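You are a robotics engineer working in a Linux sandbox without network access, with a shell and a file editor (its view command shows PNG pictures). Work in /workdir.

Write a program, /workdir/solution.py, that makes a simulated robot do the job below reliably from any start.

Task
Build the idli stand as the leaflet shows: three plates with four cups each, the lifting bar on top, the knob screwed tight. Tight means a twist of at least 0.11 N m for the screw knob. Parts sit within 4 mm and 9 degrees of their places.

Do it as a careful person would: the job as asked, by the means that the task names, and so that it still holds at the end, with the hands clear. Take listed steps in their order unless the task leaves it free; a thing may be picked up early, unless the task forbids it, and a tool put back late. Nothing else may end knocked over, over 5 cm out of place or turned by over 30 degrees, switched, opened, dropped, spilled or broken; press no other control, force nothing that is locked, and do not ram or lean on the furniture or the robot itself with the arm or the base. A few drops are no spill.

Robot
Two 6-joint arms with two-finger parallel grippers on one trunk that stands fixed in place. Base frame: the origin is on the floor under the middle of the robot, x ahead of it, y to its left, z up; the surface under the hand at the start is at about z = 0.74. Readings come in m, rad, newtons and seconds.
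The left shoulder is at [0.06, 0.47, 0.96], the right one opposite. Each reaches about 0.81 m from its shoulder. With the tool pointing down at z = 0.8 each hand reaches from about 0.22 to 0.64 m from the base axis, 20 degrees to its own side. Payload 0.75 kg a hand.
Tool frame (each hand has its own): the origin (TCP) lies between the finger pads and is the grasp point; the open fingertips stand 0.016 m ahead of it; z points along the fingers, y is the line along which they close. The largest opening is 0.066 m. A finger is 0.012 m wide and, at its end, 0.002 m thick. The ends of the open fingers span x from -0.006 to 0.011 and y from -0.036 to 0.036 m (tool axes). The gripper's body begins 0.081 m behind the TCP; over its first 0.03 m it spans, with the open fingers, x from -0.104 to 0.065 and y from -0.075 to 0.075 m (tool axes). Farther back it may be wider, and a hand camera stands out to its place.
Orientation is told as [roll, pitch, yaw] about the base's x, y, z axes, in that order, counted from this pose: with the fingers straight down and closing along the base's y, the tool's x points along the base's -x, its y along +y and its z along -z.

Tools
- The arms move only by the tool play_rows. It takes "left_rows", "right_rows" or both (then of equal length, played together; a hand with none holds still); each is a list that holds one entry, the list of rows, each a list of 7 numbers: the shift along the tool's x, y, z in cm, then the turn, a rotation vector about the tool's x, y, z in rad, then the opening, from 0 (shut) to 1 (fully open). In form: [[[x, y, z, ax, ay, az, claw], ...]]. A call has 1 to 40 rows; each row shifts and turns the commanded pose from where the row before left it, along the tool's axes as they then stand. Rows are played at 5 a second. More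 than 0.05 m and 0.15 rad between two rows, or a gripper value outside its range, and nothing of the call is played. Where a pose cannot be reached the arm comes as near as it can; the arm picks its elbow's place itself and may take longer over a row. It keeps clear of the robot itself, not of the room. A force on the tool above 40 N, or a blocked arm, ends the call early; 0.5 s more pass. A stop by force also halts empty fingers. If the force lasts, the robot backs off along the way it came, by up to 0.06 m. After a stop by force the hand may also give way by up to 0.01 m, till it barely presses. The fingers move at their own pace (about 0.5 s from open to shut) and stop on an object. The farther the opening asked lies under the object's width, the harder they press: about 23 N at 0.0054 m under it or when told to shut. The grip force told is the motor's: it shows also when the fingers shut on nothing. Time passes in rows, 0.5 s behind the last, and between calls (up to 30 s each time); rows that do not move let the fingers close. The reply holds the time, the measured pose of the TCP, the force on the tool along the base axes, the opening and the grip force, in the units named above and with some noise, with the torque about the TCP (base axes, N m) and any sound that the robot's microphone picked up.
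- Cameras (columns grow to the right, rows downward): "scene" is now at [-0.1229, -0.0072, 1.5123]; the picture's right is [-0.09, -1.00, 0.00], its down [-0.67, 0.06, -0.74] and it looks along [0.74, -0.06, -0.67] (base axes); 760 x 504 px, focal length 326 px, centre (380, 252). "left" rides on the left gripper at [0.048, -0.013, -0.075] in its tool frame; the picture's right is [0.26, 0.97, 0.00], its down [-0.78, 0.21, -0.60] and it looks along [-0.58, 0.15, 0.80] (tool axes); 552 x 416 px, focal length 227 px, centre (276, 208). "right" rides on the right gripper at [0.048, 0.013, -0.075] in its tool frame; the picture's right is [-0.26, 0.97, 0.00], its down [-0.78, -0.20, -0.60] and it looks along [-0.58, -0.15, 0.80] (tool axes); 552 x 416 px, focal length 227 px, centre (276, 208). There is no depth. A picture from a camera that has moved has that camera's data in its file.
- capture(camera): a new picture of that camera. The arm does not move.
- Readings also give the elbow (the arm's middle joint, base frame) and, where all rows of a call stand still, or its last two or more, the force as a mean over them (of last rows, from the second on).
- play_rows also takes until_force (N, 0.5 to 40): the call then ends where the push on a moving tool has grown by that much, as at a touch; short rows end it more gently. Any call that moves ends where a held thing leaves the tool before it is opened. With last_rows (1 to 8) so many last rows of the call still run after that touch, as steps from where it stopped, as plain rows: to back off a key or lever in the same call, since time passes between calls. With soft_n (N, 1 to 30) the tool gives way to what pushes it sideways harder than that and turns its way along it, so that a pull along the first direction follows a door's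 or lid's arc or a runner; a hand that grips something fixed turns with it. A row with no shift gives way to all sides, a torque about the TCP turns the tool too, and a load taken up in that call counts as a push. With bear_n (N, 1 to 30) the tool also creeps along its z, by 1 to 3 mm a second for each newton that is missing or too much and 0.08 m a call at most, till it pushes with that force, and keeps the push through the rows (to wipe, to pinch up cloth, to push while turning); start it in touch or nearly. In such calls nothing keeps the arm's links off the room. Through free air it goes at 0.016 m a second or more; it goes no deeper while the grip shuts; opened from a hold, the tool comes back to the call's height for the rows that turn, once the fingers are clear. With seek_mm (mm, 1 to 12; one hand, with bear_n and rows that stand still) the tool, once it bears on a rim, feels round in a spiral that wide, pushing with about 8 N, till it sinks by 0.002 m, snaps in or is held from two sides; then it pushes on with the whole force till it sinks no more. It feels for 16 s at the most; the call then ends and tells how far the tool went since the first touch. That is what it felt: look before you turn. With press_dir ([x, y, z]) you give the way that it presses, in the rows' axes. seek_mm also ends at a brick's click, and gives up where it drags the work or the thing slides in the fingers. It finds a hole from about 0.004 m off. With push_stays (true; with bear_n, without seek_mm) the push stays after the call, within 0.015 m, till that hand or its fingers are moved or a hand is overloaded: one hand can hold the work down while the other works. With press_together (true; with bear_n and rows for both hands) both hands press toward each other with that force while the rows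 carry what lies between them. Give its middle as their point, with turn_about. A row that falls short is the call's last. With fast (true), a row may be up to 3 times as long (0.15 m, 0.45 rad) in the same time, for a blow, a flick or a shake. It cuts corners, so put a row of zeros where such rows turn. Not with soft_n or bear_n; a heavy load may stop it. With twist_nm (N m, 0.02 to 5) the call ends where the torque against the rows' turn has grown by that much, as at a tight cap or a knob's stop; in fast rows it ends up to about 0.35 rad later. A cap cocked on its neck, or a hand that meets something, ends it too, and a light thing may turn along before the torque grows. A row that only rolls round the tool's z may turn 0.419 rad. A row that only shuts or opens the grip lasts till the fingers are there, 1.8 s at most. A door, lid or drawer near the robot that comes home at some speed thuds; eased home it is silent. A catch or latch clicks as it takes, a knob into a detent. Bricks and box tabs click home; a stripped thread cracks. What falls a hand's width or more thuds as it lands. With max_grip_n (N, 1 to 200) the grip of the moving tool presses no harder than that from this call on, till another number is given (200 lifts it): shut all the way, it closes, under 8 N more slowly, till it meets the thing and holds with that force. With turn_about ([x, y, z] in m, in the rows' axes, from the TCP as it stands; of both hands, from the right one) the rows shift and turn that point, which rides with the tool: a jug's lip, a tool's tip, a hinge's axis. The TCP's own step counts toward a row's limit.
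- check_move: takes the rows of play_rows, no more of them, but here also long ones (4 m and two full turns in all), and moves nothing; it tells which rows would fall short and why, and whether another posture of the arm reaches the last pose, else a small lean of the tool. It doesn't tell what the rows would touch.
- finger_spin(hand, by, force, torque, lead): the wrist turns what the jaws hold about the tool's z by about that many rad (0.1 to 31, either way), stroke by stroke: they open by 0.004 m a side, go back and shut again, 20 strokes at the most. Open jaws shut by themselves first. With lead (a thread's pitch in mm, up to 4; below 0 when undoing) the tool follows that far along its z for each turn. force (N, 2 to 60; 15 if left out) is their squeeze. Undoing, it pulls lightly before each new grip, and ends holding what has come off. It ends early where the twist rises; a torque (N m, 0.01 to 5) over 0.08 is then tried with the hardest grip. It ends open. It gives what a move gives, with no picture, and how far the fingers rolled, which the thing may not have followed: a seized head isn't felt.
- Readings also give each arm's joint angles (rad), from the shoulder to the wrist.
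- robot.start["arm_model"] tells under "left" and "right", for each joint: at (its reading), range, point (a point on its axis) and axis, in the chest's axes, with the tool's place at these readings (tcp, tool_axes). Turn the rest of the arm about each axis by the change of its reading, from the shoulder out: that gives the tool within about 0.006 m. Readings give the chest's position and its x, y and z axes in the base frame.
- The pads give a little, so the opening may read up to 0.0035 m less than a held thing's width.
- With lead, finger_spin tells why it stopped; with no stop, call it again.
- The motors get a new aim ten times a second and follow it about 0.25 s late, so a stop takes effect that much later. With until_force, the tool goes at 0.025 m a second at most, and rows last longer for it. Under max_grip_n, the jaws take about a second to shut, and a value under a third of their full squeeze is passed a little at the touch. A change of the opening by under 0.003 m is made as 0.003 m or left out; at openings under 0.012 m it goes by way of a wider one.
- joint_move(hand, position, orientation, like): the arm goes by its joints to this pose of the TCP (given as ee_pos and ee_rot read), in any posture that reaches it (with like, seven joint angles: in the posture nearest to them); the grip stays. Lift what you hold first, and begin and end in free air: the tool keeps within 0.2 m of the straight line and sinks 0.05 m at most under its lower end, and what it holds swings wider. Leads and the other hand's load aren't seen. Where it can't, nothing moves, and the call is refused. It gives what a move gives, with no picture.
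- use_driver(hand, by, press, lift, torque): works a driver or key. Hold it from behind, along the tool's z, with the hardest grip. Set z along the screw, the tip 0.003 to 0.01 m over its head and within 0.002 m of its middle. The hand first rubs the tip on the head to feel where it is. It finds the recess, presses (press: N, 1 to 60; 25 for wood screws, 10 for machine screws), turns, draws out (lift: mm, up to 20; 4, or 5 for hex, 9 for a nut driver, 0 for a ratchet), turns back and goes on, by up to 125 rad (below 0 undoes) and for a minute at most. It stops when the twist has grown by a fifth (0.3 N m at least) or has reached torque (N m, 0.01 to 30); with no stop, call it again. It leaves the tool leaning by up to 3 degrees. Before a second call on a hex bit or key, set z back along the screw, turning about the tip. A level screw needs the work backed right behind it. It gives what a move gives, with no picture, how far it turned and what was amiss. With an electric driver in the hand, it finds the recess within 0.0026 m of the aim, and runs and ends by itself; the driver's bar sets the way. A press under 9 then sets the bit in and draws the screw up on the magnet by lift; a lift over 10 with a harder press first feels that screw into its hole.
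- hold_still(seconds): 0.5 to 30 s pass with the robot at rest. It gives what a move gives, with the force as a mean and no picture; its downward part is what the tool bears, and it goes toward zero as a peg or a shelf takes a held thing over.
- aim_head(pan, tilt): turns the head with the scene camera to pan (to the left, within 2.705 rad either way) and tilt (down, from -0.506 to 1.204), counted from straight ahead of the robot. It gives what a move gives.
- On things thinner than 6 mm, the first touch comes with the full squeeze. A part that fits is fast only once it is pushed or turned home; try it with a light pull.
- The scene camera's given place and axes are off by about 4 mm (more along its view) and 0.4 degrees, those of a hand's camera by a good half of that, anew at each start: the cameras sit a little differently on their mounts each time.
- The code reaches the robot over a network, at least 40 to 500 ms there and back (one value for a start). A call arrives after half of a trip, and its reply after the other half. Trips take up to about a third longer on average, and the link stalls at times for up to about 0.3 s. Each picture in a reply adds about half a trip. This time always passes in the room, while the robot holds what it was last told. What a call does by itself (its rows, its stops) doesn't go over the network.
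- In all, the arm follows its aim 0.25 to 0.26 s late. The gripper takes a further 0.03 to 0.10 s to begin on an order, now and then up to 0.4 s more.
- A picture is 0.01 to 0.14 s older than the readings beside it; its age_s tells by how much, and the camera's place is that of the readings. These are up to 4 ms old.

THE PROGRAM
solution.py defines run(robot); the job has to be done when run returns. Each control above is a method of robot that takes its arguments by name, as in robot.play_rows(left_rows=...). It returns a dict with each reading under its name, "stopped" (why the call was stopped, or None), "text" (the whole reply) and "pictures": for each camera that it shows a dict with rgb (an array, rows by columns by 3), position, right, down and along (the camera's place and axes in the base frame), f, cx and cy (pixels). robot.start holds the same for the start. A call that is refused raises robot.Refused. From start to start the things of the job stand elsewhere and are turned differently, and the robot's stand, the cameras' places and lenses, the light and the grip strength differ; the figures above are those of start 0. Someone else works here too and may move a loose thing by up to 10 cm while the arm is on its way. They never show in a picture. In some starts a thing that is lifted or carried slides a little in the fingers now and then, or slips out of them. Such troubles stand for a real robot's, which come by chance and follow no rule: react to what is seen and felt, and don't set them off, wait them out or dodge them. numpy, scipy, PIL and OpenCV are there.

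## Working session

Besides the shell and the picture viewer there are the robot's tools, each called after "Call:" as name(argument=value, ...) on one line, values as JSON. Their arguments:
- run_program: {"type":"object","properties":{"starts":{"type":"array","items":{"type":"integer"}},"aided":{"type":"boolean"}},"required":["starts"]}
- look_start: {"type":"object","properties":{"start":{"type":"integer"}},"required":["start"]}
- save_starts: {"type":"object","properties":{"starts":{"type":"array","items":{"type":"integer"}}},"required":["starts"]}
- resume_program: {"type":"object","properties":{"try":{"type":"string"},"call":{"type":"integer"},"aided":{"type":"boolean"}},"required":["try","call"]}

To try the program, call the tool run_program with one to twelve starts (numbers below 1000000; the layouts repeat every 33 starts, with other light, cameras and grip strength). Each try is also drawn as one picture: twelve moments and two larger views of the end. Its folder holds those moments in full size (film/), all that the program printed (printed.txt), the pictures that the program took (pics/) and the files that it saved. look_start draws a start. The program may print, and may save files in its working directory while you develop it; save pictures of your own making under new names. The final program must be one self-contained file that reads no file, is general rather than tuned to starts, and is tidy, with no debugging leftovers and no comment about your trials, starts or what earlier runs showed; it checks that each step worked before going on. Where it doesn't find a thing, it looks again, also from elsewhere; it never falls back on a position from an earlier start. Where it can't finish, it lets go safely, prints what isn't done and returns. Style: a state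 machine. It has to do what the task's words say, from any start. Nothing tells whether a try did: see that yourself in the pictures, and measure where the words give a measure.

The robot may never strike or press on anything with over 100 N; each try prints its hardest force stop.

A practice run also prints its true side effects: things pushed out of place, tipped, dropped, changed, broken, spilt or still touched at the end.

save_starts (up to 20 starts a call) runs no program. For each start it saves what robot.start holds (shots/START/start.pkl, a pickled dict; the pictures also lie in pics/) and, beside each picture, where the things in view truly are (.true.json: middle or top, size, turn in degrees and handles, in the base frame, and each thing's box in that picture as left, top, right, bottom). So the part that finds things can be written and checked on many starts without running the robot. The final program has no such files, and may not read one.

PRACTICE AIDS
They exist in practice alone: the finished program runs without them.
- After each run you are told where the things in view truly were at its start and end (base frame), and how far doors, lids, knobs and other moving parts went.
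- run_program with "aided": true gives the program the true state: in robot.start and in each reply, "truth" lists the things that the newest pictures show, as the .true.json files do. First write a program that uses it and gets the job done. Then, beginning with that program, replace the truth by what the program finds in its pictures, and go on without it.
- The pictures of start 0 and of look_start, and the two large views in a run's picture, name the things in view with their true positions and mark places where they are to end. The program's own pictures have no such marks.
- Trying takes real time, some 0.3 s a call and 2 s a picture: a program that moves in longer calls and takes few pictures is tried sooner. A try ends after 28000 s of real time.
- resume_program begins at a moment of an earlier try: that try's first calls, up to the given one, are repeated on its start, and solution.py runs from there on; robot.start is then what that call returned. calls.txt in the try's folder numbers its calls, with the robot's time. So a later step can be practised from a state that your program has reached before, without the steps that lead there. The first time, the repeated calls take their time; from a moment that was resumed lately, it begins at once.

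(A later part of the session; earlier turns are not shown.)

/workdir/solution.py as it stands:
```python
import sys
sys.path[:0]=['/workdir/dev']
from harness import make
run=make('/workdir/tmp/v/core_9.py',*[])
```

```bash
cd /workdir; cat src/f_arm.py; cat dev/harness.py dev/stub.py dev/lib.py
```

```text
# ---------------------------------------------------------------- moving an arm

class Trouble(Exception):
    """A step has not worked out."""


@lru_cache(maxsize=64)
def hand_balls(sign, gap):
    """Balls (x, y, z, radius in tool axes) that stand for the fingers and, after them, the gripper's body."""
    cuts = [(16, -1.5, 7.5, 0, 2), (8, -4, 9, 0.7, 4.5), (-2, -7.5, 11.5, 1.6, 8), (-14, -11.5, 14.5, 2.7, 13),
            (-27, -16, 17.5, 4, 18), (-40, -20, 21, 5, 23), (-52, -25, 27, 6, 26), (-68, -27, 19, 7, 26)]
    tips = [[x, side * (y + gap / 2 / MM), z, 0] for z, *ends in cuts
            for x in np.linspace(*ends[:2], 2 + int(ends[1] - ends[0]) // 12) for y in ends[2:] for side in (1, -1)]
    body = ([[x, y, -95, 15] for x in (-9, 9) for y in np.linspace(-63, 63, 8)]
            + [[x, y, z, 18] for x in (-89, -70) for y in (-10, 10) for z in (-114, -124)]
            + [[-42, 0, -126, 16], [55, 13 * sign, -85, 14], [35, 10 * sign, -92, 9],
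               [0, 0, -125, 30], [0, 0, -160, 32], [0, 0, -200, 38]])
    return MM * np.array(tips + body)


def eased(count):
    """Shares of a way for count rows: it starts gently and ends more gently still."""
    t = np.arange(1, count + 1) / count
    speeds = np.minimum(np.minimum(t * count / 2, 1), ((1 - t) * count / 3.5 + 0.25) ** 2)
    return np.cumsum(speeds) / speeds.sum()


class Arm:
    """Brings a tool to true poses, making up for the joints' errors, sag and friction."""

    STIFFNESS = np.array([43, 265, 227, 10.4, 37, 10.4])
    SIGHT = unit(np.array([-0.24, 0, 0.97]))

    def __init__(self, robot, side, room):
        self.robot, self.side, self.room = robot, side, room
        self.chain = Chain(side)
        self.wrist = Wrist(room.estimate, self.chain, np.delete(robot.start[side + '_joint angles'], 2))
        self.mount = self.told_pose(robot.start).inverse() @ picture_pose(robot.start['pictures'][side])
        self.camera = Camera(room.estimate, self.mount, spread(1.6, 1.6, 1.6, 0.22, 0.22, 0.22), self.wrist)
        self.command, self.way, self.learnt = self.wrist.q, np.zeros(6), np.zeros((2, 6))
        self.held, self.width, self.opening = None, 0., 0.066
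        self.aligned, self.in_step, self.aim = False, False, self.command
        self.home = Pose([0.27, -0.45 * self.chain.sign, 1.08], tool_axes(0, 0))
        self.sense(robot.start)

    # ------------------------------------------------------------ readings

    def told_pose(self, reply):
        return Pose(reply[self.side + '_ee_pos'], Rotation.from_euler('xyz', reply[self.side + '_ee_rot']).as_matrix() @ DOWN)

    def follow(self, q, told):
        """Sets the joint readings to those near q that agree best with the told pose of the tool."""
        weighted = self.chain.jacobian(q).T * np.repeat([1e2, 10], 3)
        self.wrist.q = q + np.linalg.solve(weighted @ self.chain.jacobian(q) + 0.3 * np.eye(6),
                                           weighted @ (told - self.chain.pose(q)))

    def sense(self, reply):
        self.follow(np.delete(reply[self.side + '_joint angles'], 2), self.told_pose(reply))
        self.gap = self.camera.gap = reply[self.side + '_finger_gap']
        self.force, self.torque = np.array(reply[self.side + '_ft_force']), np.array(reply[self.side + '_wrist_torque'])
        return reply

    def pose(self):
        return self.wrist.pose()

    def picture(self):
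        picture = self.robot.capture(camera=self.side)['pictures'][self.side]
        self.follow(self.wrist.q, picture_pose(picture) @ self.mount.inverse())
        self.wrist.age()
        view = View(picture, self.camera)
        if not self.aligned:
            self.align(view)
        return view

    def align(self, view):
        """Gets a first idea of the joints' zero errors by laying all known parts onto a picture."""
        seen = [view.visible(part.shape, part.pose(), self.room.solids(part)) for part in self.room.parts if part.known]
        points, pixels, normals, weights = (np.concatenate([edges[k] for edges in seen]) for k in range(4))
        if len(points) > 60:
            some, span = slice(None, None, 1 + len(points) // 400), self.wrist.span
            slopes = -view.slopes(points[some], view.pose.p) @ self.wrist.slopes(view.pose.p)[:, span]
            doubt = self.room.estimate.covariance[span, span] + np.diag(np.r_[[0] * 10, 6e-3, 6e-3, 0, [0] * 6] ** 2)
            self.wrist.adjust(view.best_shifts(pixels[some], normals[some], weights[some], slopes, doubt, 4)[0])
            view.pose, self.aligned = self.camera.pose(), True

    # ------------------------------------------------------------ planning

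    def posture(self, pose, spare=0.):
        """Joint readings for a true pose, well within the joints' ranges and off the straight arm, or None."""
        q = self.wrist.reading(pose)
        low, high = np.array([-2.2, -1.6, 0.42, -2.7, 0.25, -2.9]), np.array([2.2, 1.18, 2.95, 2.7, 2.1, 2.9])
        return q if q is not None and (q > low + spare).all() and (q < high - spare).all() else None

    def viewpoint(self, point, R, distance):
        """The tool's pose with these axes from which the camera sees a point clear of the fingers."""
        return Pose(point - R @ (distance * self.SIGHT + self.mount.p), R)

    def trace(self, poses, start=None, straight=True):
        """Legs (arrays of joint readings) through the poses, or None where one is out of reach."""
        q, legs = self.wrist.q if start is None else start, []
        for pose in poses:
            here, end = self.wrist.pose(q), self.posture(pose)
            if end is None:
                return None
            twist = pose - here
            shares = np.linspace(0, 1, 3 + int(np.linalg.norm(twist[:3]) / 0.012 + np.abs(end - q).max() / 0.1))
            between = [self.wrist.reading(here.moved(s * twist)) if straight else q + s * (end - q) for s in shares[1:-1]]
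            if any(step is None for step in between):
                return None
            leg = np.array([q, *between, end])
            if np.abs(np.diff(leg, axis=0)).max() > 0.35 or leg[:, 4].min() < min(0.2, q[4]) or leg[:, 2].min() < min(0.36, q[2]):
                return None
            legs.append(leg)
            q = end
        return legs

    def room_at(self, q, solids, gap, load=()):
        """The least distance of arm, fingers and the load's balls from the solids, the room and the robot."""
        tool, joints, _ = self.chain.links(q + self.wrist.slack(q))
        balls = np.concatenate([hand_balls(self.chain.sign, round(gap, 3)), np.reshape(load, (-1, 4))])
        points = np.r_[(tool + self.wrist.errors[10:13]).outer(balls[:, :3]), np.linspace(joints[2], joints[3], 8)]
        radii = np.r_[balls[:, 3], [0.036] * 8]
        x, y, z = points.T
        ground = np.full(len(points), TABLE)
        for low, high in self.room.mats:
            ground[((points[:, :2] > low - 0.006) & (points[:, :2] < high + 0.006)).all(1)] = MAT
        platform = np.hypot(np.maximum(x - 0.195, 0), np.maximum(z - 0.848, 0))
        turret = np.maximum(np.hypot(x - 0.06, np.abs(y) - 0.47) - 0.08, z - 1.02)
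        leaflet = np.maximum(self.room.back + 0.055 + 0.2 * (z - TABLE) - x, np.abs(y - self.room.gap_middle()) - 0.22)
        distances = np.minimum.reduce([z - ground, y + 0.6, platform, turret, leaflet]) - radii
        reach = np.linalg.norm(solids[:, None, :3] - points[::6], axis=2).min(1) - np.hypot(solids[:, 6], solids[:, 7])
        near = solids[reach < 0.1]
        return min(distances.min(), (clearance(points, near) - radii).min()) if len(near) else distances.min()

    def load_balls(self, shape, local):
        """Balls in tool axes along the rims of a part that is held at the local pose."""
        rims = [ring(r, z, 6 + int(r / 0.004), 0, x, y)[:, :3] for x, y, r, *ends in shape.solids for z in ends]
        points = local.outer(np.concatenate(rims))
        return np.c_[points, np.zeros(len(points))]

    def is_clear(self, legs, margin):
        """Tells whether a way keeps the margin, or near its ends at least the room that there is."""
        path, solids = np.concatenate(legs), self.room.solids(self.held)
        load = self.load_balls(self.held.shape, self.held.local) if self.held else ()
        places = np.array([self.chain.pose(q).p for q in path])
        needed = np.full(len(path), margin)
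        for end in (0, -1):
            there = self.room_at(path[end], solids, self.gap, load) - 1.5 * MM
            needed = np.minimum(needed, there + 0.12 * np.linalg.norm(places - places[end], axis=1))
        order = np.argsort(np.arange(len(path)) % 4, kind='stable')
        return all(self.room_at(path[k], solids, self.gap, load) > needed[k] for k in order)

    def detours(self, goal):
        """Lists of poses by way of which the goal may be reached, the likeliest first."""
        here, random = self.pose(), np.random.default_rng(0)
        yield []
        for height in (0, 0.83, 0.87, 0.92, 0.98, 1.03):
            level = max(height, here.p[2], goal.p[2])
            yield [pose + (level - pose.p[2]) * UP for pose in (here, goal) if level > pose.p[2] + 0.01]
        for attempt in range(400):
            vias = []
            for pose, share in ((here, 0.3), (goal, 0.7)):
                place = pose.p + random.choice([0, share]) * (goal.p + here.p - 2 * pose.p) / 2
                place = place + random.normal(0, 0.015 + attempt / 5000, 3)
                place[2] = max(here.p[2], goal.p[2]) + random.uniform(-0.02, 0.04 + attempt / 2000)
                vias.append(Pose(place, rz(random.normal(0, 0.1 + attempt / 300)) @ pose.R))
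            middle = vias[0].moved((vias[1] - vias[0]) / 2)
            middle = Pose(middle.p + random.normal(0, 0.05, 3) * [1, 1, 0], rz(random.uniform(-np.pi, np.pi)) @ goal.R)
            yield vias if attempt % 2 else [vias[0], middle, vias[1]]

    def route(self, goal):
        for vias in self.detours(goal):
            legs = self.trace([*vias, goal], straight=self.held is not None)
            if legs and self.is_clear(legs, 0.018):
                return legs
        return None

    # ------------------------------------------------------------ moving

    def lag(self, q):
        """Command minus reading for each joint: while it turns backward, and while it turns forward."""
        own = self.chain.torques(q, 0)
        shoulder, roll = own[1] - 6, -20 * own[3]
        table = [[-4, -36 - 3.8 * shoulder, -17, roll - 3, -4, -4], [3, -2 - 1.3 * shoulder, 1, roll + 3, 5, 4]]
        return 1e-3 * np.array(table) - (self.chain.torques(q, self.wrist.load) - own) / self.STIFFNESS + self.learnt

    def timed(self, leg, step):
        """The readings to aim at, row by row, for a leg that is to be run at step (m) a row."""
        places = np.array([self.chain.pose(q).p for q in leg])
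        rows = np.maximum(np.linalg.norm(np.diff(places, axis=0), axis=1) / step,
                          np.abs(np.diff(leg, axis=0)).max(1) / min(0.1, 6 * step))
        marks = np.r_[0, np.cumsum(rows + 1e-9)]
        return np.array([np.interp(eased(3 + int(marks[-1] + 0.5)) * marks[-1], marks, joint) for joint in leg.T]).T

    def rows(self, aims):
        """Rows for play_rows that bring the joints to these readings, and the command and way after each."""
        way, last, pose, rows, states = self.way, self.wrist.q, self.chain.pose(self.command), [], []
        for q in aims:
            way, last = np.clip(way + (q - last) / 0.0008, -1, 1), q
            backward, forward = self.lag(q)
            command = q + backward + (forward - backward) * (way + 1) / 2
            goal = self.chain.pose(command)
            twist = goal - pose
            count = 1 + int(max(np.linalg.norm(twist[:3]) / 0.048, np.linalg.norm(twist[3:]) / 0.145))
            for _ in range(count):
                step = both(pose.R.T) @ twist / count
                rows.append([*(100 * step[:3]).tolist(), *step[3:].tolist(), self.opening / 0.066])
                states.append((command, way))
                pose = pose.moved(twist / count)
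        return rows, states

    def play(self, legs, step, free):
        """Runs the legs.  In free air the arm's lag is learnt on the way."""
        rows, states = self.rows(np.concatenate([self.timed(leg, step) for leg in legs]))
        for first in range(0, len(rows), 40):
            reply = self.sense(self.robot.play_rows(**{self.side + '_rows': [rows[first:first + 40]]}))
            self.command, self.way = states[min(first + 40, len(rows)) - 1]
            if reply['stopped'] or any('out of reach' in key for key in reply):
                self.lose_step()
                raise Trouble(f"the {self.side} arm was stopped: {reply['stopped'] or 'out of reach'}")
        backward, forward = self.lag(self.wrist.q)
        self.aim, lag = legs[-1][-1], self.command - self.wrist.q
        if free:
            miss = np.clip(lag - np.where(self.way > 0, forward, backward), -0.01, 0.01) * (np.abs(self.way) > 0.99)
            self.learnt += (0.3 if step > 0.012 else 0.7) * miss * [self.way < 0, self.way > 0]
            backward, forward = self.lag(self.wrist.q)
        self.way = np.clip(2 * (lag - backward) / np.maximum(forward - backward, 0.002) - 1, -1, 1)

    def move(self, poses, step=0.012, free=True, pressing=False):
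        """Goes straight through the poses; when pressing, from where it last aimed and not from where it is."""
        legs = self.trace(poses, self.aim if pressing else None)
        if legs is None:
            raise Trouble(f'the {self.side} arm cannot reach')
        self.play(legs, step, free and not pressing)

    def reach(self, goal):
        """Goes through free air to a pose; tells whether there was a way."""
        if not self.in_step:
            self.jump(self.wrist.q + self.lag(self.wrist.q).mean(0))
        legs = self.route(goal)
        if legs:
            self.play(legs, 0.022 if self.held else 0.035, True)
        return bool(legs)

    def travel(self, *goals):
        """Goes to the first of the poses to which there is a way, and tells its number."""
        for number, goal in enumerate(goals):
            if self.reach(goal):
                return number
        raise Trouble(f'the {self.side} arm finds no free way')

    def settle(self, goal, within=1.2 * MM):
        """Corrects the tool's pose in free air till it is within a distance of the goal."""
        for _ in range(4):
            miss = goal - self.pose()
            if np.linalg.norm(miss[:3] * [1, 1, 0.6]) < within and np.linalg.norm(miss[3:]) < within / 0.1:
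                return
            self.move([goal], 0.004)

    def withdraw(self):
        """Takes the tool a little way from whatever it may touch."""
        here, solids = self.pose(), self.room.solids(self.held)
        ways = [0.018 * UP - 0.05 * here.axis, 0.05 * UP, 0.03 * unit(self.chain.shoulder - here.p) + 0.02 * UP]
        ways = [legs for legs in (self.trace([here + way]) for way in ways[self.held is not None:]) if legs]
        if ways:
            self.play(max(ways, key=lambda legs: sum(min(self.room_at(q, solids, self.gap), 0.01) for q in legs[0][1:5])), 0.008, False)

    def sink(self):
        """Goes straight down till the tool or its load touches something."""
        row = [*(-0.6 * self.pose().R[2]).tolist(), 0, 0, 0, self.opening / 0.066]
        self.sense(self.robot.play_rows(**{self.side + '_rows': [[row] * 40]}, until_force=6))
        self.lose_step()

    def park(self):
        if np.linalg.norm(self.pose().p - self.home.p) > 0.05:
            self.travel(self.home)

    def roll(self, angle, step, **options):
        """Turns the tool about its own axis; tells whether the turn was stopped."""
        count = 1 + int(abs(angle) / step)
        rows = [[0.] * 5 + [angle / count, self.opening / 0.066]] * count
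        reply = self.sense(self.robot.play_rows(**{self.side + '_rows': [rows]}, **options))
        self.command = self.command + self.chain.sign * angle * np.eye(6)[5]
        self.way[5] = self.chain.sign * np.sign(angle)
        if reply['stopped']:
            self.lose_step()
        return reply['stopped']

    def lose_step(self):
        """Notes that the robot has set the command by itself, to about where the tool is."""
        self.command, self.way, self.in_step = self.wrist.q, np.zeros(6), False

    def jump(self, q):
        """Goes by the joints, in free air, to a known command."""
        pose = self.chain.pose(q)
        self.sense(self.robot.joint_move(hand=self.side, position=pose.p.tolist(), like=np.insert(q, 2, 0).tolist(),
                                         orientation=Rotation.from_matrix(pose.R @ DOWN).as_euler('xyz').tolist()))
        self.command, self.way, self.in_step = q, np.zeros(6), True

    # ------------------------------------------------------------ the fingers

    def grip(self, opening, **options):
        self.opening = opening
        self.sense(self.robot.play_rows(**{self.side + '_rows': [[[0.] * 6 + [opening / 0.066]] * 2]}, **options))

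    def play_in_fingers(self, amount):
        """Covariance of a held part's pose; the pads leave it free to slide along them and to swing."""
        axes = both(self.pose().R)
        return amount ** 2 * axes @ spread(1.5, 0.4, 1.5, 1, 3, 1) @ axes.T

    def take(self, part, pose):
        """Notes that the fingers have closed on a part, which is now near this pose."""
        self.held, self.wrist.load, self.width = part, part.shape.mass, self.gap
        part.reset(pose, self.play_in_fingers(1.2), self.wrist)

    def holds(self):
        return self.held is not None and self.gap > 0.6 * self.width

    def drop(self):
        """Notes that the held part is no longer held."""
        part, pose = self.held, self.held.pose()
        self.held, self.wrist.load = None, 0.
        part.reset(pose, spread(2, 2, 2, 4, 4, 4))
        part.last_place = part.middle()

    def tool_for(self, pose):
        """The tool's pose that brings the held part to this pose."""
        return pose @ self.held.local.inverse()
"""dev harness: logs, tape (without rgb), job snapshots. solution.py stub: from harness import make; run=make(core_module, resume_state)"""
import pickle,time,sys,os,io,glob,traceback,importlib.util,numpy as np,cv2
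np.set_printoptions(precision=3,suppress=True,linewidth=200)
def module(path):
    sp=importlib.util.spec_from_file_location('core',path);m=importlib.util.module_from_spec(sp);sys.modules['core']=m;sp.loader.exec_module(m);return m
def strip(r):
    if isinstance(r,str): return r
    r=dict(r);r['pictures']={c:{k:v for k,v in p.items() if k!='rgb'} for c,p in r.get('pictures',{}).items()};return r
LIMIT=dict(calls=850,secs=4200,troubles=8)
class Rec:
    def __init__(s,robot,n=0): s.n0=n;s.t0=time.time();s._r=robot;s.Refused=robot.Refused;s.start=robot.start;s.n=n;s.clock=0;s.truth=robot.start.get('truth');s.f=open('tape.pkl','wb');pickle.dump((n,'start',{},strip(robot.start)),s.f);s.last=robot.start
    def __getattr__(s,name):
        def call(**k):
            s.n+=1
            if s.n-s.n0>LIMIT['calls'] or time.time()-s.t0>LIMIT['secs']: raise End('watchdog')
            try: r=getattr(s._r,name)(**k)
            except s.Refused as e: pickle.dump((s.n,name,k,str(e)),s.f);s.f.flush();raise
            pickle.dump((s.n,name,k,strip(r)),s.f);s.f.flush();s.truth=r.get('truth') or s.truth;s.clock=r.get('clock',s.clock)
            if name!='capture': s.last=r
            return r
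        return call
def stream(path):
    with open(path,'rb') as f:
        while True:
            try: yield pickle.load(f)
            except EOFError: return
def rundir(run): return glob.glob(f'/workdir/runs/{run}*')[0] if not run.startswith('/') else run
def tape(run):
    """{n:(name,args,reply)}; reply pictures get 'file'"""
    d=rundir(run);T={};files=sorted((f for f in glob.glob(d+'/pics/*.png')),key=lambda f:int(os.path.basename(f).split('_')[0]))
    T={n:(name,k,r) for n,name,k,r in stream(d+'/tape.pkl')};caps=[n for n in T if T[n][0]=='capture'];first=min(T)
    for c,p in T[first][2]['pictures'].items(): p['file']=d+f'/pics/000_{c}.png'
    files=[f for f in files if not os.path.basename(f).startswith('000_')]
    for n,f in zip(caps[::-1],files[::-1]): T[n][2]['pictures'][T[n][1]['camera']]['file']=f
    return T
def loaded(r):
    r=dict(r);r['pictures']={c:dict(p,rgb=cv2.imread(p['file'])[:,:,::-1].copy()) for c,p in r['pictures'].items() if 'file' in p and os.path.exists(p['file'])};return r
class End(BaseException): pass
class Play:
    class Refused(Exception): pass
    def __init__(s,run,n=None,stop=10**9): s.T=tape(run);s.n=min(s.T) if n is None else n;s.start=loaded(s.T[min(s.T)][2]);s.truth=s.start.get('truth');s.clock=0;s.stop=stop;s.last=s.start
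    def __getattr__(s,name):
        def call(**k):
            s.n+=1
            if s.n not in s.T or s.T[s.n][0]!=name or s.n>s.stop: raise End(f'{s.n} wanted {name}')
            r=s.T[s.n][2]
            if isinstance(r,str): raise s.Refused(r)
            s.truth=r.get('truth') or s.truth;s.clock=r.get('clock',s.clock)
            if name!='capture': s.last=r
            return loaded(r)
        return call
def dump(C,job,path):
    class P(pickle.Pickler):
        def persistent_id(s,o):
            if isinstance(o,C.Shape): return o.name
            if o is job.robot: return 'robot'
            if isinstance(o,C.View) or type(o).__name__=='generator': return 'none'
    with open(path,'wb') as f: P(f).dump(job)
def restore(C,robot,path):
    class U(pickle.Unpickler):
        def persistent_load(s,i): return robot if i=='robot' else None if i=='none' else getattr(C,i.upper())
    return U(open(path,'rb')).load()
STATES='begin survey examine search choose fetch slide carry thread lower set_down verify tighten inspect recover finish find_stand square_up stroke pull_tight lay_down'.split()
def instrument(C,robot,out,save=True):
    def log(*a): print(f'{robot.n:4d} {robot.clock:6.0f}',*a,file=out,flush=True)
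    C.log=log;looks=open('looks.pkl','wb') if save else None
    def pid(job,p): return p.shape.name[0].upper()+str(job.room.parts.index(p))
    def wrap(name):
        old=getattr(C.Job,name)
        def f(s):
            if save and name in('choose','tighten','carry'): dump(C,s,f'state_{robot.n}.pkl')
            t=time.process_time()
            try: r=old(s)
            except Exception as e: log(name,'RAISED',repr(e));raise
            a=s.arm;extra=''
            if name=='choose' and getattr(r,'__name__','')=='fetch':
                p=s.plan;extra=f'{pid(s,p.part)} at {p.part.pose().p} tilt {p.part.pose().tilt/C.DEG:.0f} {p.arm.side} lean {np.degrees(np.arccos(-p.hold.R[2,2])):.0f} worth {p.worth:.1f} seat {s.seats.index(p.seat) if p.seat else None}'
            if name=='verify': d,h,an=s.plan.seat.miss(s.plan.part);extra=f'miss {d*1e3:.1f} {h*1e3:.1f}mm {an/C.DEG:.1f}deg'
            if name in('stroke','pull_tight','inspect'): extra=f'knob z {s.room.knob.local.p[2]*1e3:.1f} stand {s.stand.pose().p} {s.stand.pose().yaw/C.DEG:.1f} tight {s.tight}'
            if name in('fetch','carry','thread','slide'): extra=f'gap {a.gap*1e3:.1f} F {a.force}'
            if name=='slide': extra+=f' stand {s.stand.pose().p} {s.stand.pose().yaw/C.DEG:.1f}'
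            log(name,'->',getattr(r,'__name__',None),f'cpu {time.process_time()-t:.1f}',extra);return r
        f.__name__=name;setattr(C.Job,name,f)
    for n in STATES:
        if hasattr(C.Job,n): wrap(n)
    oldloc=C.View.locate;Q={}
    def locate(v,shape,pose,*a,**k): r=oldloc(v,shape,pose,*a,**k);Q['fit']=(r,pose);return r
    C.View.locate=locate;oldcheck=C.Room.check
    def check(room,view,part,*a,**k):
        Q.pop('fit',None);r=oldcheck(room,view,part,*a,**k)
        if 'fit' in Q: f,p0=Q['fit'];Q.setdefault('all',[]).append((part,r,f.quality,f.share,np.linalg.norm(f.pose.p-p0.p)))
        return r
    C.Room.check=check;oldlook=C.Job.look
    def look(s,*a,**k):
        Q['all']=[];r=oldlook(s,*a,**k)
        log('   look',s.arm.side[0],' '.join(f"{pid(s,p) if ok else pid(s,p).lower()+'?'}:{q*100:.0f}"+(f'/{d*1e3:.1f}' if d>.0012 else '') for p,ok,q,sh,d in Q['all']))
        if save: pickle.dump(dict(n=robot.n,side=s.arm.side,cam=(s.view.pose.p,s.view.pose.R),tool=(s.arm.pose().p,s.arm.pose().R),gap=s.arm.gap,parts=[(p.shape.name,p.known,p in r,p.pose().p,p.pose().R) for p in s.room.parts],truth=robot.truth),looks);looks.flush()
        return r
    C.Job.look=look;oldplay=C.Arm.play
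    def play(a,legs,step,free,*x,**k):
        r=oldplay(a,legs,step,free,*x,**k);m=a.pose()-a.wrist.pose(legs[-1][-1]);log('      move',a.side[0],step,'miss',np.round(m[:3]*1e3,1),np.round(m[3:]/C.DEG,1),'F',a.force);return r
    C.Arm.play=play;oldroll=C.Arm.roll
    def roll(a,angle,step,**k):
        r=oldroll(a,angle,step,**k)
        if a.opening==0: log('      roll',f'{angle:.2f} q5 {a.wrist.q[5]:.3f} T',a.torque,'F',a.force,'gap',a.gap,r and 'STOP')
        return r
    C.Arm.roll=roll
def make(path,resume=None,state='choose',patch=None):
    def run(robot):
        C=module(path);n=int(resume.split('_')[-1][:-4]) if resume else 0
        r=Rec(robot,n);instrument(C,r,open('log.txt','w'))
        if patch: exec(open(patch).read(),dict(C=C,robot=r,np=np))
        job=restore(C,r,resume) if resume else C.Job(r)
        if resume: C.Job.begin=getattr(C.Job,state)
        C.MOST_TROUBLES=job.troubles+LIMIT['troubles']
        try: job.run()
        except End as e: print('END',e)
        dump(C,job,'state_end.pkl');print('seated',sum(bool(s.part) for s in job.seats),'tight',job.tight,'troubles',job.troubles,'real',round(time.time()-r.t0),'cpu',round(time.process_time()))
    return run
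def replay(run,n=None,state='choose',stop=10**9,path=None,out=sys.stdout,before=None):
    import lib
    if not path: lib.load()
    C=module(path or '/workdir/tmp/core.py');r=Play(run,n,stop);instrument(C,r,out,False)
    job=restore(C,r,rundir(run)+f'/state_{n}.pkl') if n else C.Job(r)
    if n: C.Job.begin=getattr(C.Job,state)
    if before: before(C,job)
    try: job.run()
    except End as e: print('end',e)
    return C,job
"""python dev/stub.py [state_file [state [patch]]] : freezes src into tmp/v/core_N.py and writes the dev stub"""
import sys,glob,os;sys.path[:0]=['/workdir/dev'];import lib
lib.load();os.makedirs('/workdir/tmp/v',exist_ok=True);p=f"/workdir/tmp/v/core_{len(glob.glob('/workdir/tmp/v/core_*.py'))}.py";open(p,'w').write(lib.source())
a=[None if x=='-' else x for x in sys.argv[1:]]
if a and a[0]: a[0]=os.path.abspath(a[0])
open('/workdir/solution.py','w').write(f"import sys\nsys.path[:0]=['/workdir/dev']\nfrom harness import make\nrun=make({p!r},*{a!r})\n");print(p)
import glob,sys,types,pickle,numpy as np,cv2
np.set_printoptions(precision=3,suppress=True,linewidth=200)
def source(): return '\n'.join(open(f).read().rstrip('\n')+'\n' for f in sorted(glob.glob('/workdir/src/[a-z]_*.py'))).replace('\n\n\n\n','\n\n\n')
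def load():
    open('/workdir/tmp/core.py','w').write(source());sys.path.insert(0,'/workdir/tmp');import core;return core
def overlay(view,items,sc=2,box=None,rgb=None,text=None):
    """items: list of pixel arrays"""
    im=np.clip(view.image[:,:,::-1] if rgb is None else rgb[:,:,::-1],0,255).astype(np.uint8);im=cv2.resize(im,None,fx=sc,fy=sc,interpolation=cv2.INTER_CUBIC)
    for uv,c in items:
        for p in uv:
            if abs(p).max()<3000: cv2.circle(im,tuple(int(round(x)) for x in (p+.5)*sc-.5),1 if sc>2 else 0,c,-1) if sc>2 else cv2.rectangle(im,tuple(int(round(x)) for x in (p+.5)*sc-1),tuple(int(round(x)) for x in (p+.5)*sc),c,-1)
    if isinstance(box,str):
        uv=np.concatenate([i[0] for i in items]);box=[*np.clip(uv.min(0)-10,0,None),*(uv.max(0)+10)]
    if box is not None: b=[int(x*sc) for x in box];im=im[b[1]:b[3],b[0]:b[2]]
    if view.image.shape[0]==416: im=im[::-1,::-1]
    im=np.ascontiguousarray(im)
    if text: cv2.putText(im,text,(2,12),0,.42,(0,0,0),3);cv2.putText(im,text,(2,12),0,.42,(0,255,255),1)
    return im
def tile(ims,out,W=1700):
    rows=[[]];x=0
    for m in ims:
        if x+m.shape[1]>W and rows[-1]: rows.append([]);x=0
        rows[-1].append(m);x+=m.shape[1]
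    W=max(sum(m.shape[1] for m in r) for r in rows);O=np.zeros((sum(max(m.shape[0] for m in r) for r in rows),W,3),np.uint8);y=0
    for r in rows:
        x=0
        for m in r: O[y:y+m.shape[0],x:x+m.shape[1]]=m;x+=m.shape[1]
        y+=max(m.shape[0] for m in r)
    cv2.imwrite(out,O)
```

Call:
run_program(starts=[2,10,13,14,17,20,25,31], aided=true)

```text
start 2: the program ran to its end; ended at 1073 s after 422 calls; force stops 0; side effects: none; picture: runs/020_start2/film.png
truly, at the start (base frame, m): idli stand middle [0.453, -0.045, 0.841], turned -84.0 degrees; idli plate middle [0.523, 0.326, 0.774], turned -90.0 degrees; idli cup middle [0.328, -0.196, 0.765], turned 83.0 degrees; idli cup middle [0.291, -0.316, 0.765], turned -22.0 degrees; idli cup middle [0.36, -0.459, 0.756], turned -38.0 degrees; idli cup middle [0.506, -0.451, 0.756], turned 75.0 degrees; idli plate middle [0.523, 0.154, 0.774], turned -79.0 degrees; idli cup middle [0.397, -0.28, 0.765], turned -90.0 degrees; idli cup middle [0.284, -0.422, 0.76], turned 1.0 degrees; idli cup middle [0.435, -0.209, 0.765], turned 47.0 degrees; idli cup middle [0.399, -0.385, 0.765], turned -1.0 degrees; idli plate middle [0.351, 0.326, 0.774], turned -68.0 degrees; idli cup middle [0.495, -0.362, 0.765], turned 99.0 degrees; idli cup middle [0.579, -0.078, 0.756], turned -119.0 degrees; idli cup middle [0.642, -0.281, 0.756], turned 25.0 degrees; idli cup middle [0.648, -0.459, 0.756], turned -13.0 degrees
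truly, at the end (base frame, m): idli stand middle [0.354, -0.051, 0.841], turned -123.0 degrees; idli plate middle [0.354, -0.05, 0.891], turned -121.0 degrees; idli cup middle [0.401, -0.038, 0.768], turned 70.0 degrees; idli cup middle [0.402, -0.039, 0.818], turned -72.0 degrees; idli cup middle [0.343, -0.005, 0.868], turned 51.0 degrees; idli cup middle [0.365, -0.095, 0.868], turned 116.0 degrees; idli plate middle [0.354, -0.051, 0.791], turned -121.0 degrees; idli cup middle [0.309, -0.064, 0.768], turned -63.0 degrees; idli cup middle [0.401, -0.041, 0.868], turned 96.0 degrees; idli cup middle [0.343, -0.005, 0.768], turned 62.0 degrees; idli cup middle [0.346, -0.005, 0.818], turned 61.0 degrees; idli plate middle [0.355, -0.051, 0.841], turned -124.0 degrees; idli cup middle [0.364, -0.096, 0.818], turned 124.0 degrees; idli cup middle [0.365, -0.096, 0.768], turned -76.0 degrees; idli cup middle [0.309, -0.06, 0.818], turned 52.0 degrees; idli cup middle [0.308, -0.06, 0.868], turned 47.0 degrees
fetch: the right arm was stopped: stopped in row 5 (right hand): the held thing left the tool; the commanded pose is now the measured one
fetch: the fingers have closed to 0 mm on the cup
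fetch: the right arm was stopped: stopped in row 7 (right hand): the held thing left the tool; the commanded pose is now the measured one
fetch: the left arm was stopped: stopped in row 9 (left hand): the held thing left the tool; the commanded pose is now the measured one
carry: the stand is not where it was
fetch: the left arm was stopped: stopped in row 8 (left hand): the held thing left the tool; the commanded pose is now the measured one
carry: the stand is not where it was
choose: no way to bring a bar to its place
choose: no way to bring a bar to its place
Not done: step 8 (bar), step 9 (knob), screwing the knob tight
seated 15 tight False troubles 9 real 1119 cpu 142

start 10: the program ran to its end; ended at 1249 s after 461 calls; force stops 0; side effects: none; picture: runs/020_start10/film.png
truly, at the start (base frame, m): idli stand middle [0.532, -0.032, 0.841], turned -89.0 degrees; idli plate middle [0.645, 0.387, 0.774], turned -68.0 degrees; idli cup middle [0.377, -0.21, 0.765], turned 177.0 degrees; idli cup middle [0.367, -0.28, 0.765], turned -90.0 degrees; idli cup middle [0.45, -0.353, 0.765], turned 27.0 degrees; idli cup middle [0.447, -0.198, 0.765], turned -90.0 degrees; idli plate middle [0.607, 0.178, 0.774], turned 77.0 degrees; idli cup middle [0.543, -0.252, 0.765], turned 33.0 degrees; idli cup middle [0.349, -0.446, 0.756], turned -108.0 degrees; idli cup middle [0.337, -0.356, 0.765], turned 77.0 degrees; idli cup middle [0.525, -0.446, 0.756], turned -145.0 degrees; idli plate middle [0.437, 0.403, 0.774], turned -84.0 degrees; idli cup middle [0.439, -0.456, 0.756], turned -98.0 degrees; idli cup middle [0.607, -0.164, 0.765], turned 114.0 degrees; idli cup middle [0.671, -0.286, 0.756], turned -127.0 degrees; idli cup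 middle [0.731, -0.384, 0.756], turned -143.0 degrees
truly, at the end (base frame, m): idli stand middle [0.384, -0.052, 0.841], turned -127.0 degrees; idli plate middle [0.384, -0.052, 0.891], turned -128.0 degrees; idli cup middle [0.394, -0.099, 0.768], turned -75.0 degrees; idli cup middle [0.39, -0.1, 0.818], turned 58.0 degrees; idli cup middle [0.375, -0.006, 0.768], turned -82.0 degrees; idli plate middle [0.384, -0.052, 0.791], turned 57.0 degrees; idli cup middle [0.432, -0.047, 0.868], turned -26.0 degrees; idli cup middle [0.377, -0.005, 0.818], turned 133.0 degrees; idli cup middle [0.338, -0.058, 0.868], turned -78.0 degrees; idli plate middle [0.384, -0.052, 0.841], turned -126.0 degrees; idli cup middle [0.379, -0.005, 0.868], turned -17.0 degrees; idli cup middle [0.339, -0.062, 0.768], turned 112.0 degrees; idli cup middle [0.338, -0.06, 0.818], turned -110.0 degrees; idli cup middle [0.39, -0.098, 0.868], turned -92.0 degrees; lifting bar middle [0.385, -0.052, 0.922], turned 142.0 degrees; screw knob middle [0.384, -0.052, 0.941], turned -80.0 degrees
The stand is built and the knob is tight.
seated 17 tight True troubles 0 real 1478 cpu 102

start 13: the program ran to its end; ended at 1205 s after 453 calls; force stops 0; side effects: none; picture: runs/020_start13/film.png
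truly, at the start (base frame, m): idli stand middle [0.464, -0.054, 0.841], turned -95.0 degrees; idli plate middle [0.627, 0.39, 0.774], turned 19.0 degrees; idli cup middle [0.346, -0.278, 0.765], turned 81.0 degrees; idli cup middle [0.556, -0.282, 0.765], turned 102.0 degrees; idli cup middle [0.344, -0.38, 0.765], turned -126.0 degrees; idli cup middle [0.447, -0.198, 0.765], turned -90.0 degrees; idli plate middle [0.573, 0.154, 0.774], turned -79.0 degrees; idli cup middle [0.54, -0.45, 0.756], turned -87.0 degrees; idli cup middle [0.447, -0.376, 0.765], turned -87.0 degrees; idli cup middle [0.527, -0.198, 0.765], turned -90.0 degrees; idli cup middle [0.481, -0.268, 0.765], turned 178.0 degrees; idli plate middle [0.369, 0.366, 0.774], turned -82.0 degrees; idli cup middle [0.426, -0.457, 0.756], turned 165.0 degrees; idli cup middle [0.662, -0.172, 0.761], turned 164.0 degrees; idli cup middle [0.709, -0.26, 0.756], turned -39.0 degrees; idli cup middle [0.67, -0.388, 0.761], turned 75.0 degrees
truly, at the end (base frame, m): idli stand middle [0.379, -0.052, 0.841], turned -126.0 degrees; idli plate middle [0.379, -0.052, 0.891], turned -35.0 degrees; idli cup middle [0.333, -0.061, 0.768], turned 120.0 degrees; idli cup middle [0.387, -0.099, 0.818], turned -105.0 degrees; idli plate middle [0.379, -0.052, 0.791], turned -125.0 degrees; idli cup middle [0.386, -0.098, 0.868], turned -48.0 degrees; idli cup middle [0.332, -0.06, 0.818], turned -32.0 degrees; idli cup middle [0.371, -0.007, 0.768], turned -60.0 degrees; idli cup middle [0.387, -0.098, 0.768], turned -158.0 degrees; idli plate middle [0.378, -0.052, 0.841], turned -126.0 degrees; idli cup middle [0.372, -0.004, 0.868], turned -123.0 degrees; idli cup middle [0.372, -0.005, 0.818], turned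 127.0 degrees; idli cup middle [0.427, -0.043, 0.868], turned -14.0 degrees; idli cup middle [0.333, -0.06, 0.868], turned 44.0 degrees; lifting bar middle [0.379, -0.052, 0.922], turned -37.0 degrees; screw knob middle [0.379, -0.052, 0.941], turned -4.0 degrees
fetch: the fingers have closed to 0 mm on the cup
The stand is built and the knob is tight.
seated 17 tight True troubles 1 real 1423 cpu 105

start 14: the program ran to its end; ended at 1163 s after 453 calls; force stops 0; side effects: none; picture: runs/020_start14/film.png
truly, at the start (base frame, m): idli stand middle [0.493, -0.038, 0.841], turned 179.0 degrees; idli plate middle [0.534, 0.32, 0.774], turned -94.0 degrees; idli cup middle [0.309, -0.453, 0.756], turned -57.0 degrees; idli cup middle [0.472, -0.435, 0.756], turned -96.0 degrees; idli cup middle [0.317, -0.362, 0.765], turned -90.0 degrees; idli cup middle [0.397, -0.198, 0.765], turned -90.0 degrees; idli plate middle [0.522, 0.149, 0.774], turned -83.0 degrees; idli cup middle [0.479, -0.267, 0.765], turned -158.0 degrees; idli cup middle [0.395, -0.45, 0.756], turned -26.0 degrees; idli cup middle [0.319, -0.197, 0.765], turned 30.0 degrees; idli cup middle [0.319, -0.289, 0.765], turned 23.0 degrees; idli plate middle [0.364, 0.383, 0.774], turned 89.0 degrees; idli cup middle [0.477, -0.362, 0.765], turned -90.0 degrees; idli cup middle [0.624, -0.11, 0.756], turned 119.0 degrees; idli cup middle [0.613, -0.271, 0.76], turned 161.0 degrees; idli cup middle [0.549, -0.456, 0.756], turned -43.0 degrees
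truly, at the end (base frame, m): idli stand middle [0.347, -0.048, 0.841], turned 142.0 degrees; idli plate middle [0.347, -0.048, 0.841], turned -129.0 degrees; idli cup middle [0.299, -0.053, 0.868], turned 17.0 degrees; idli cup middle [0.394, -0.042, 0.868], turned -27.0 degrees; idli plate middle [0.347, -0.048, 0.791], turned -128.0 degrees; idli cup middle [0.352, -0.094, 0.768], turned -142.0 degrees; idli cup middle [0.341, -0.001, 0.868], turned 47.0 degrees; idli cup middle [0.3, -0.055, 0.768], turned 47.0 degrees; idli plate middle [0.347, -0.048, 0.891], turned 52.0 degrees; idli cup middle [0.3, -0.053, 0.818], turned -38.0 degrees; idli cup middle [0.352, -0.094, 0.818], turned -131.0 degrees; idli cup middle [0.352, -0.095, 0.868], turned 12.0 degrees; lifting bar middle [0.347, -0.048, 0.922], turned -129.0 degrees; screw knob middle [0.347, -0.048, 0.941], turned -85.0 degrees; blue chopping board middle [0.437, -0.28, 0.744], turned -90.0 degrees; green chopping board middle [0.443, 0.241, 0.744], turned -94.0 degrees
The stand is built and the knob is tight.
seated 17 tight True troubles 0 real 1378 cpu 89

start 17: the program ran to its end; ended at 1292 s after 530 calls; force stops 0; side effects: none; picture: runs/020_start17/film.png
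truly, at the start (base frame, m): idli stand middle [0.432, 0.011, 0.841], turned -105.0 degrees; idli plate middle [0.599, 0.392, 0.774], turned 6.0 degrees; idli cup middle [0.317, -0.148, 0.765], turned -90.0 degrees; idli cup middle [0.37, -0.226, 0.765], turned -90.0 degrees; idli cup middle [0.317, -0.312, 0.765], turned -90.0 degrees; idli cup middle [0.397, -0.148, 0.765], turned -90.0 degrees; idli plate middle [0.527, 0.2, 0.774], turned -80.0 degrees; idli cup middle [0.409, -0.402, 0.756], turned -87.0 degrees; idli cup middle [0.301, -0.401, 0.756], turned -171.0 degrees; idli cup middle [0.285, -0.22, 0.765], turned -72.0 degrees; idli cup middle [0.477, -0.23, 0.765], turned -90.0 degrees; idli plate middle [0.36, 0.377, 0.774], turned -69.0 degrees; idli cup middle [0.417, -0.316, 0.765], turned -99.0 degrees; idli cup middle [0.615, -0.13, 0.761], turned -70.0 degrees; idli cup middle [0.621, -0.216, 0.756], turned 137.0 degrees; idli cup middle [0.597, -0.374, 0.76], turned 133.0 degrees
truly, at the end (base frame, m): idli stand middle [0.342, -0.016, 0.841], turned -124.0 degrees; idli plate middle [0.342, -0.016, 0.891], turned -35.0 degrees; idli cup middle [0.296, -0.027, 0.768], turned -56.0 degrees; idli cup middle [0.332, 0.03, 0.818], turned -45.0 degrees; idli plate middle [0.342, -0.016, 0.791], turned -122.0 degrees; idli cup middle [0.351, -0.062, 0.868], turned -2.0 degrees; idli cup middle [0.39, -0.007, 0.868], turned -103.0 degrees; idli cup middle [0.352, -0.061, 0.768], turned -73.0 degrees; idli plate middle [0.342, -0.016, 0.841], turned -122.0 degrees; idli cup middle [0.295, -0.025, 0.868], turned -55.0 degrees; idli cup middle [0.296, -0.027, 0.818], turned 178.0 degrees; idli cup middle [0.334, 0.031, 0.868], turned -171.0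 degrees; lifting bar middle [0.342, -0.016, 0.922], turned -124.0 degrees; screw knob middle [0.342, -0.016, 0.941], turned 110.0 degrees; green chopping board middle [0.443, 0.288, 0.744], turned -91.0 degrees; blue chopping board middle [0.437, -0.23, 0.744], turned -90.0 degrees
carry: the right arm was stopped: stopped in row 7 (right hand): the held thing left the tool; the commanded pose is now the measured one
The stand is built and the knob is tight.
seated 17 tight True troubles 1 real 1518 cpu 183

start 20: the program ran to its end; ended at 1204 s after 421 calls; force stops 0; side effects: none; picture: runs/020_start20/film.png
truly, at the start (base frame, m): idli stand middle [0.455, 0.006, 0.841], turned -87.0 degrees; idli plate middle [0.587, 0.398, 0.774], turned 101.0 degrees; idli cup middle [0.333, -0.152, 0.765], turned -177.0 degrees; idli cup middle [0.317, -0.23, 0.765], turned -90.0 degrees; idli cup middle [0.317, -0.312, 0.765], turned -90.0 degrees; idli cup middle [0.397, -0.148, 0.765], turned -90.0 degrees; idli plate middle [0.54, 0.194, 0.774], turned -82.0 degrees; idli cup middle [0.397, -0.23, 0.765], turned -90.0 degrees; idli cup middle [0.298, -0.408, 0.756], turned 115.0 degrees; idli cup middle [0.411, -0.408, 0.756], turned -39.0 degrees; idli cup middle [0.461, -0.225, 0.765], turned 92.0 degrees; idli plate middle [0.391, 0.42, 0.774], turned -178.0 degrees; idli cup middle [0.439, -0.301, 0.765], turned 39.0 degrees; idli cup middle [0.613, -0.156, 0.76], turned -123.0 degrees; idli cup middle [0.557, -0.23, 0.765], turned -90.0 degrees; idli cup middle [0.614, -0.356, 0.76], turned -32.0 degrees
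truly, at the end (base frame, m): idli stand middle [0.34, -0.011, 0.841], turned -123.0 degrees; idli plate middle [0.34, -0.01, 0.891], turned 57.0 degrees; idli cup middle [0.294, -0.022, 0.768], turned 101.0 degrees; idli cup middle [0.328, 0.036, 0.818], turned -28.0 degrees; idli plate middle [0.34, -0.011, 0.791], turned -123.0 degrees; idli cup middle [0.35, -0.057, 0.768], turned -91.0 degrees; idli cup middle [0.388, 0.0, 0.868], turned -156.0 degrees; idli cup middle [0.294, -0.021, 0.868], turned 28.0 degrees; idli plate middle [0.34, -0.011, 0.841], turned 150.0 degrees; idli cup middle [0.294, -0.023, 0.818], turned 87.0 degrees; idli cup middle [0.33, 0.038, 0.868], turned -72.0 degrees; idli cup middle [0.35, -0.056, 0.868], turned 26.0 degrees; lifting bar middle [0.34, -0.011, 0.922], turned -123.0 degrees; screw knob middle [0.34, -0.011, 0.941], turned 81.0 degrees; green chopping board middle [0.458, 0.284, 0.744], turned -93.0 degrees; blue chopping board middle [0.437, -0.23, 0.744], turned -90.0 degrees
carry: the right arm was stopped: stopped in row 6 (right hand): the held thing left the tool; the commanded pose is now the measured one
The stand is built and the knob is tight.
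seated 17 tight True troubles 1 real 1397 cpu 97

start 25: the program ran to its end; ended at 1065 s after 437 calls; force stops 0; side effects: none; picture: runs/020_start25/film.png
truly, at the start (base frame, m): idli stand middle [0.464, 0.009, 0.841], turned -95.0 degrees; idli plate middle [0.569, 0.424, 0.774], turned 123.0 degrees; idli cup middle [0.317, -0.148, 0.765], turned -90.0 degrees; idli cup middle [0.309, -0.231, 0.765], turned 18.0 degrees; idli cup middle [0.317, -0.38, 0.761], turned 20.0 degrees; idli cup middle [0.397, -0.148, 0.765], turned -90.0 degrees; idli plate middle [0.552, 0.21, 0.774], turned 9.0 degrees; idli cup middle [0.397, -0.23, 0.765], turned -90.0 degrees; idli cup middle [0.397, -0.398, 0.756], turned -107.0 degrees; idli cup middle [0.477, -0.148, 0.765], turned -90.0 degrees; idli cup middle [0.402, -0.311, 0.765], turned 74.0 degrees; idli plate middle [0.313, 0.386, 0.774], turned 99.0 degrees; idli cup middle [0.507, -0.322, 0.765], turned 92.0 degrees; idli cup middle [0.586, -0.088, 0.76], turned 166.0 degrees; idli cup middle [0.524, -0.228, 0.765], turned 117.0 degrees; idli cup middle [0.652, -0.271, 0.756], turned -17.0 degrees
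truly, at the end (base frame, m): idli stand middle [0.343, -0.023, 0.841], turned -122.0 degrees; idli plate middle [0.344, -0.023, 0.891], turned 58.0 degrees; idli cup middle [0.297, -0.032, 0.768], turned 46.0 degrees; idli cup middle [0.334, 0.024, 0.868], turned 125.0 degrees; idli plate middle [0.343, -0.023, 0.791], turned -32.0 degrees; idli cup middle [0.354, -0.068, 0.868], turned -90.0 degrees; idli cup middle [0.353, -0.069, 0.768], turned -67.0 degrees; idli cup middle [0.297, -0.034, 0.818], turned 113.0 degrees; idli plate middle [0.343, -0.023, 0.841], turned 57.0 degrees; idli cup middle [0.389, -0.013, 0.868], turned 148.0 degrees; idli cup middle [0.332, 0.026, 0.818], turned 136.0 degrees; idli cup middle [0.299, -0.033, 0.868], turned 24.0 degrees; lifting bar middle [0.344, -0.023, 0.922], turned -123.0 degrees; screw knob middle [0.343, -0.023, 0.941], turned 121.0 degrees; green chopping board middle [0.437, 0.29, 0.744], turned -90.0 degrees; blue chopping board middle [0.437, -0.23, 0.744], turned -90.0 degrees
The stand is built and the knob is tight.
seated 17 tight True troubles 0 real 1306 cpu 94

start 31: the program ran to its end; ended at 1092 s after 461 calls; force stops 0; side effects: none; picture: runs/020_start31/film.png
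truly, at the start (base frame, m): idli stand middle [0.456, -0.002, 0.841], turned -97.0 degrees; idli plate middle [0.523, 0.377, 0.774], turned -91.0 degrees; idli cup middle [0.295, -0.146, 0.765], turned 68.0 degrees; idli cup middle [0.318, -0.299, 0.765], turned -72.0 degrees; idli cup middle [0.463, -0.319, 0.765], turned -81.0 degrees; idli cup middle [0.397, -0.148, 0.765], turned -90.0 degrees; idli plate middle [0.521, 0.205, 0.774], turned -80.0 degrees; idli cup middle [0.31, -0.225, 0.765], turned 72.0 degrees; idli cup middle [0.296, -0.4, 0.756], turned 64.0 degrees; idli cup middle [0.477, -0.148, 0.765], turned -90.0 degrees; idli cup middle [0.467, -0.225, 0.765], turned -102.0 degrees; idli plate middle [0.346, 0.409, 0.774], turned 84.0 degrees; idli cup middle [0.415, -0.404, 0.756], turned 149.0 degrees; idli cup middle [0.633, -0.06, 0.756], turned 92.0 degrees; idli cup middle [0.575, -0.222, 0.765], turned 115.0 degrees; idli cup middle [0.56, -0.405, 0.756], turned -28.0 degrees
truly, at the end (base frame, m): idli stand middle [0.341, 0.0, 0.841], turned -126.0 degrees; idli plate middle [0.341, -0.001, 0.891], turned -127.0 degrees; idli cup middle [0.333, 0.049, 0.868], turned -76.0 degrees; idli plate middle [0.341, 0.0, 0.791], turned -122.0 degrees; idli cup middle [0.352, -0.047, 0.768], turned 77.0 degrees; idli cup middle [0.389, 0.006, 0.868], turned 146.0 degrees; idli cup middle [0.294, -0.013, 0.768], turned -65.0 degrees; idli plate middle [0.341, 0.0, 0.841], turned 60.0 degrees; idli cup middle [0.293, -0.008, 0.868], turned -146.0 degrees; idli cup middle [0.33, 0.047, 0.818], turned 61.0 degrees; idli cup middle [0.295, -0.012, 0.818], turned 143.0 degrees; idli cup middle [0.347, -0.047, 0.868], turned 14.0 degrees; lifting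 bar middle [0.341, 0.0, 0.922], turned 56.0 degrees; screw knob middle [0.341, 0.0, 0.941], turned 74.0 degrees; green chopping board middle [0.436, 0.292, 0.744], turned -91.0 degrees; blue chopping board middle [0.437, -0.23, 0.744], turned -90.0 degrees
The stand is built and the knob is tight.
seated 17 tight True troubles 0 real 1358 cpu 122
```

```bash
cd /workdir; grep -v "move\|roll" runs/020_start2/log.txt | grep -n "RAISED" ; grep -v "  move" runs/020_start2/log.txt | awk '$1>=330' | cut -c1-220
```

```text
108: 169    458 fetch RAISED Trouble('the right arm was stopped: stopped in row 5 (right hand): the held thing left the tool; the commanded pose is now the measured one')
133: 207    560 fetch RAISED Trouble('the fingers have closed to 0 mm on the cup')
140: 217    587 fetch RAISED Trouble('the right arm was stopped: stopped in row 7 (right hand): the held thing left the tool; the commanded pose is now the measured one')
165: 255    677 fetch RAISED Trouble('the left arm was stopped: stopped in row 9 (left hand): the held thing left the tool; the commanded pose is now the measured one')
175: 269    712 carry RAISED Trouble('the stand is not where it was')
188: 288    762 fetch RAISED Trouble('the left arm was stopped: stopped in row 8 (left hand): the held thing left the tool; the commanded pose is now the measured one')
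198: 302    795 carry RAISED Trouble('the stand is not where it was')
255: 416   1048 choose RAISED Trouble('no way to bring a bar to its place')
260: 421   1064 choose RAISED Trouble('no way to bring a bar to its place')
 332    871 thread -> lower cpu 0.1 gap 20.5 F [ 6.3 -5.  -1.9]
 336    879 lower -> verify cpu 0.0 
 337    879    look l P3:81
 337    879 verify -> choose cpu 0.3 miss 0.0 0.0mm 0.0deg
 337    879 choose -> fetch cpu 0.1 C17 at [ 0.279 -0.417  0.744] tilt 17 right lean 40 worth 3.5 seat 12
 340    890    look r C17:68/1.8 c14?:49
 346    902 fetch -> carry cpu 0.5 gap 47.9 F [-0.6 -0.9 -4.5]
 347    902    look r C17:68/2.3 C14:57
 349    910    look r P3:72 C17:72
 349    910 carry -> lower cpu 1.0 gap 47.9 F [0.8 1.9 2. ]
 355    921 lower -> verify cpu 0.1 
 356    921    look r P3:75 C17:66
 356    921 verify -> choose cpu 0.3 miss 0.0 -0.0mm 0.0deg
 356    921 choose -> fetch cpu 0.1 C14 at [ 0.356 -0.457  0.74 ] tilt 0 right lean 40 worth 3.5 seat 13
 358    929    look r C14:72
 362    938 fetch -> carry cpu 0.4 gap 47.9 F [-1.1 -0.1 -4. ]
 363    938    look r C14:62
 366    948    look r P3:76 C14:58
 366    948 carry -> lower cpu 1.0 gap 47.9 F [0.2 1.8 1.8]
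 373    961 lower -> verify cpu 0.1 
 374    961    look r P3:79 C14:59/3.3 C11:70 C12:57 c17?:37
 374    961 verify -> choose cpu 0.4 miss 0.0 -0.0mm 0.0deg
 374    961 choose -> fetch cpu 0.3 C13 at [ 0.502 -0.449  0.74 ] tilt 0 right lean 32 worth 3.6 seat 11
 377    973    look r C13:67/1.2
 383    984 fetch -> carry cpu 0.6 gap 47.5 F [ 0.   0.9 -4.3]
 384    984    look r C13:71/1.8 c15?:41
 386    991    look r P3:75 C13:71 C10:64/1.3
 386    991 carry -> lower cpu 0.9 gap 47.5 F [-4.5 -4.2 -1.1]
 394   1005 lower -> verify cpu 0.1 
 395   1005    look r P3:66 C13:67/5.1 C10:58 C17:73/1.4
 395   1005 verify -> choose cpu 0.3 miss 0.0 0.0mm 0.0deg
 395   1005 choose -> fetch cpu 0.1 C15 at [ 0.644 -0.456  0.74 ] tilt 0 right lean 40 worth 4.0 seat 14
 397   1012    look r C15:68
 403   1024 fetch -> carry cpu 0.3 gap 48.3 F [-0.6 -0.1 -3.8]
 404   1024    look r C15:60/1.4
 407   1034    look r P3:88 C15:65 C13:63/2.0 C14:69/1.6 K5:61
 407   1034 carry -> lower cpu 1.0 gap 48.3 F [0.3 0.3 1.6]
 415   1048 lower -> verify cpu 0.1 
 416   1048    look r P3:73 C15:73/2.4 C13:59/1.3 C12:51 C14:58 c17?:43
 416   1048 verify -> choose cpu 0.5 miss 0.0 -0.0mm 0.0deg
 416   1048 choose RAISED Trouble('no way to bring a bar to its place')
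 418   1057 recover -> choose cpu 0.0 
 418   1057 choose -> examine cpu 0.0 
 421   1064    look l P3:54/1.3 B4:67/2.2 C14:58/2.7 C11:56/2.0 c8?:49/1.2 c17?:43/1.3 C6:58/1.4 K5:63 C13:60 C9:52
 421   1064 examine -> choose cpu 0.7 
 421   1064 choose RAISED Trouble('no way to bring a bar to its place')
 422   1073 finish -> None cpu 0.0 
```

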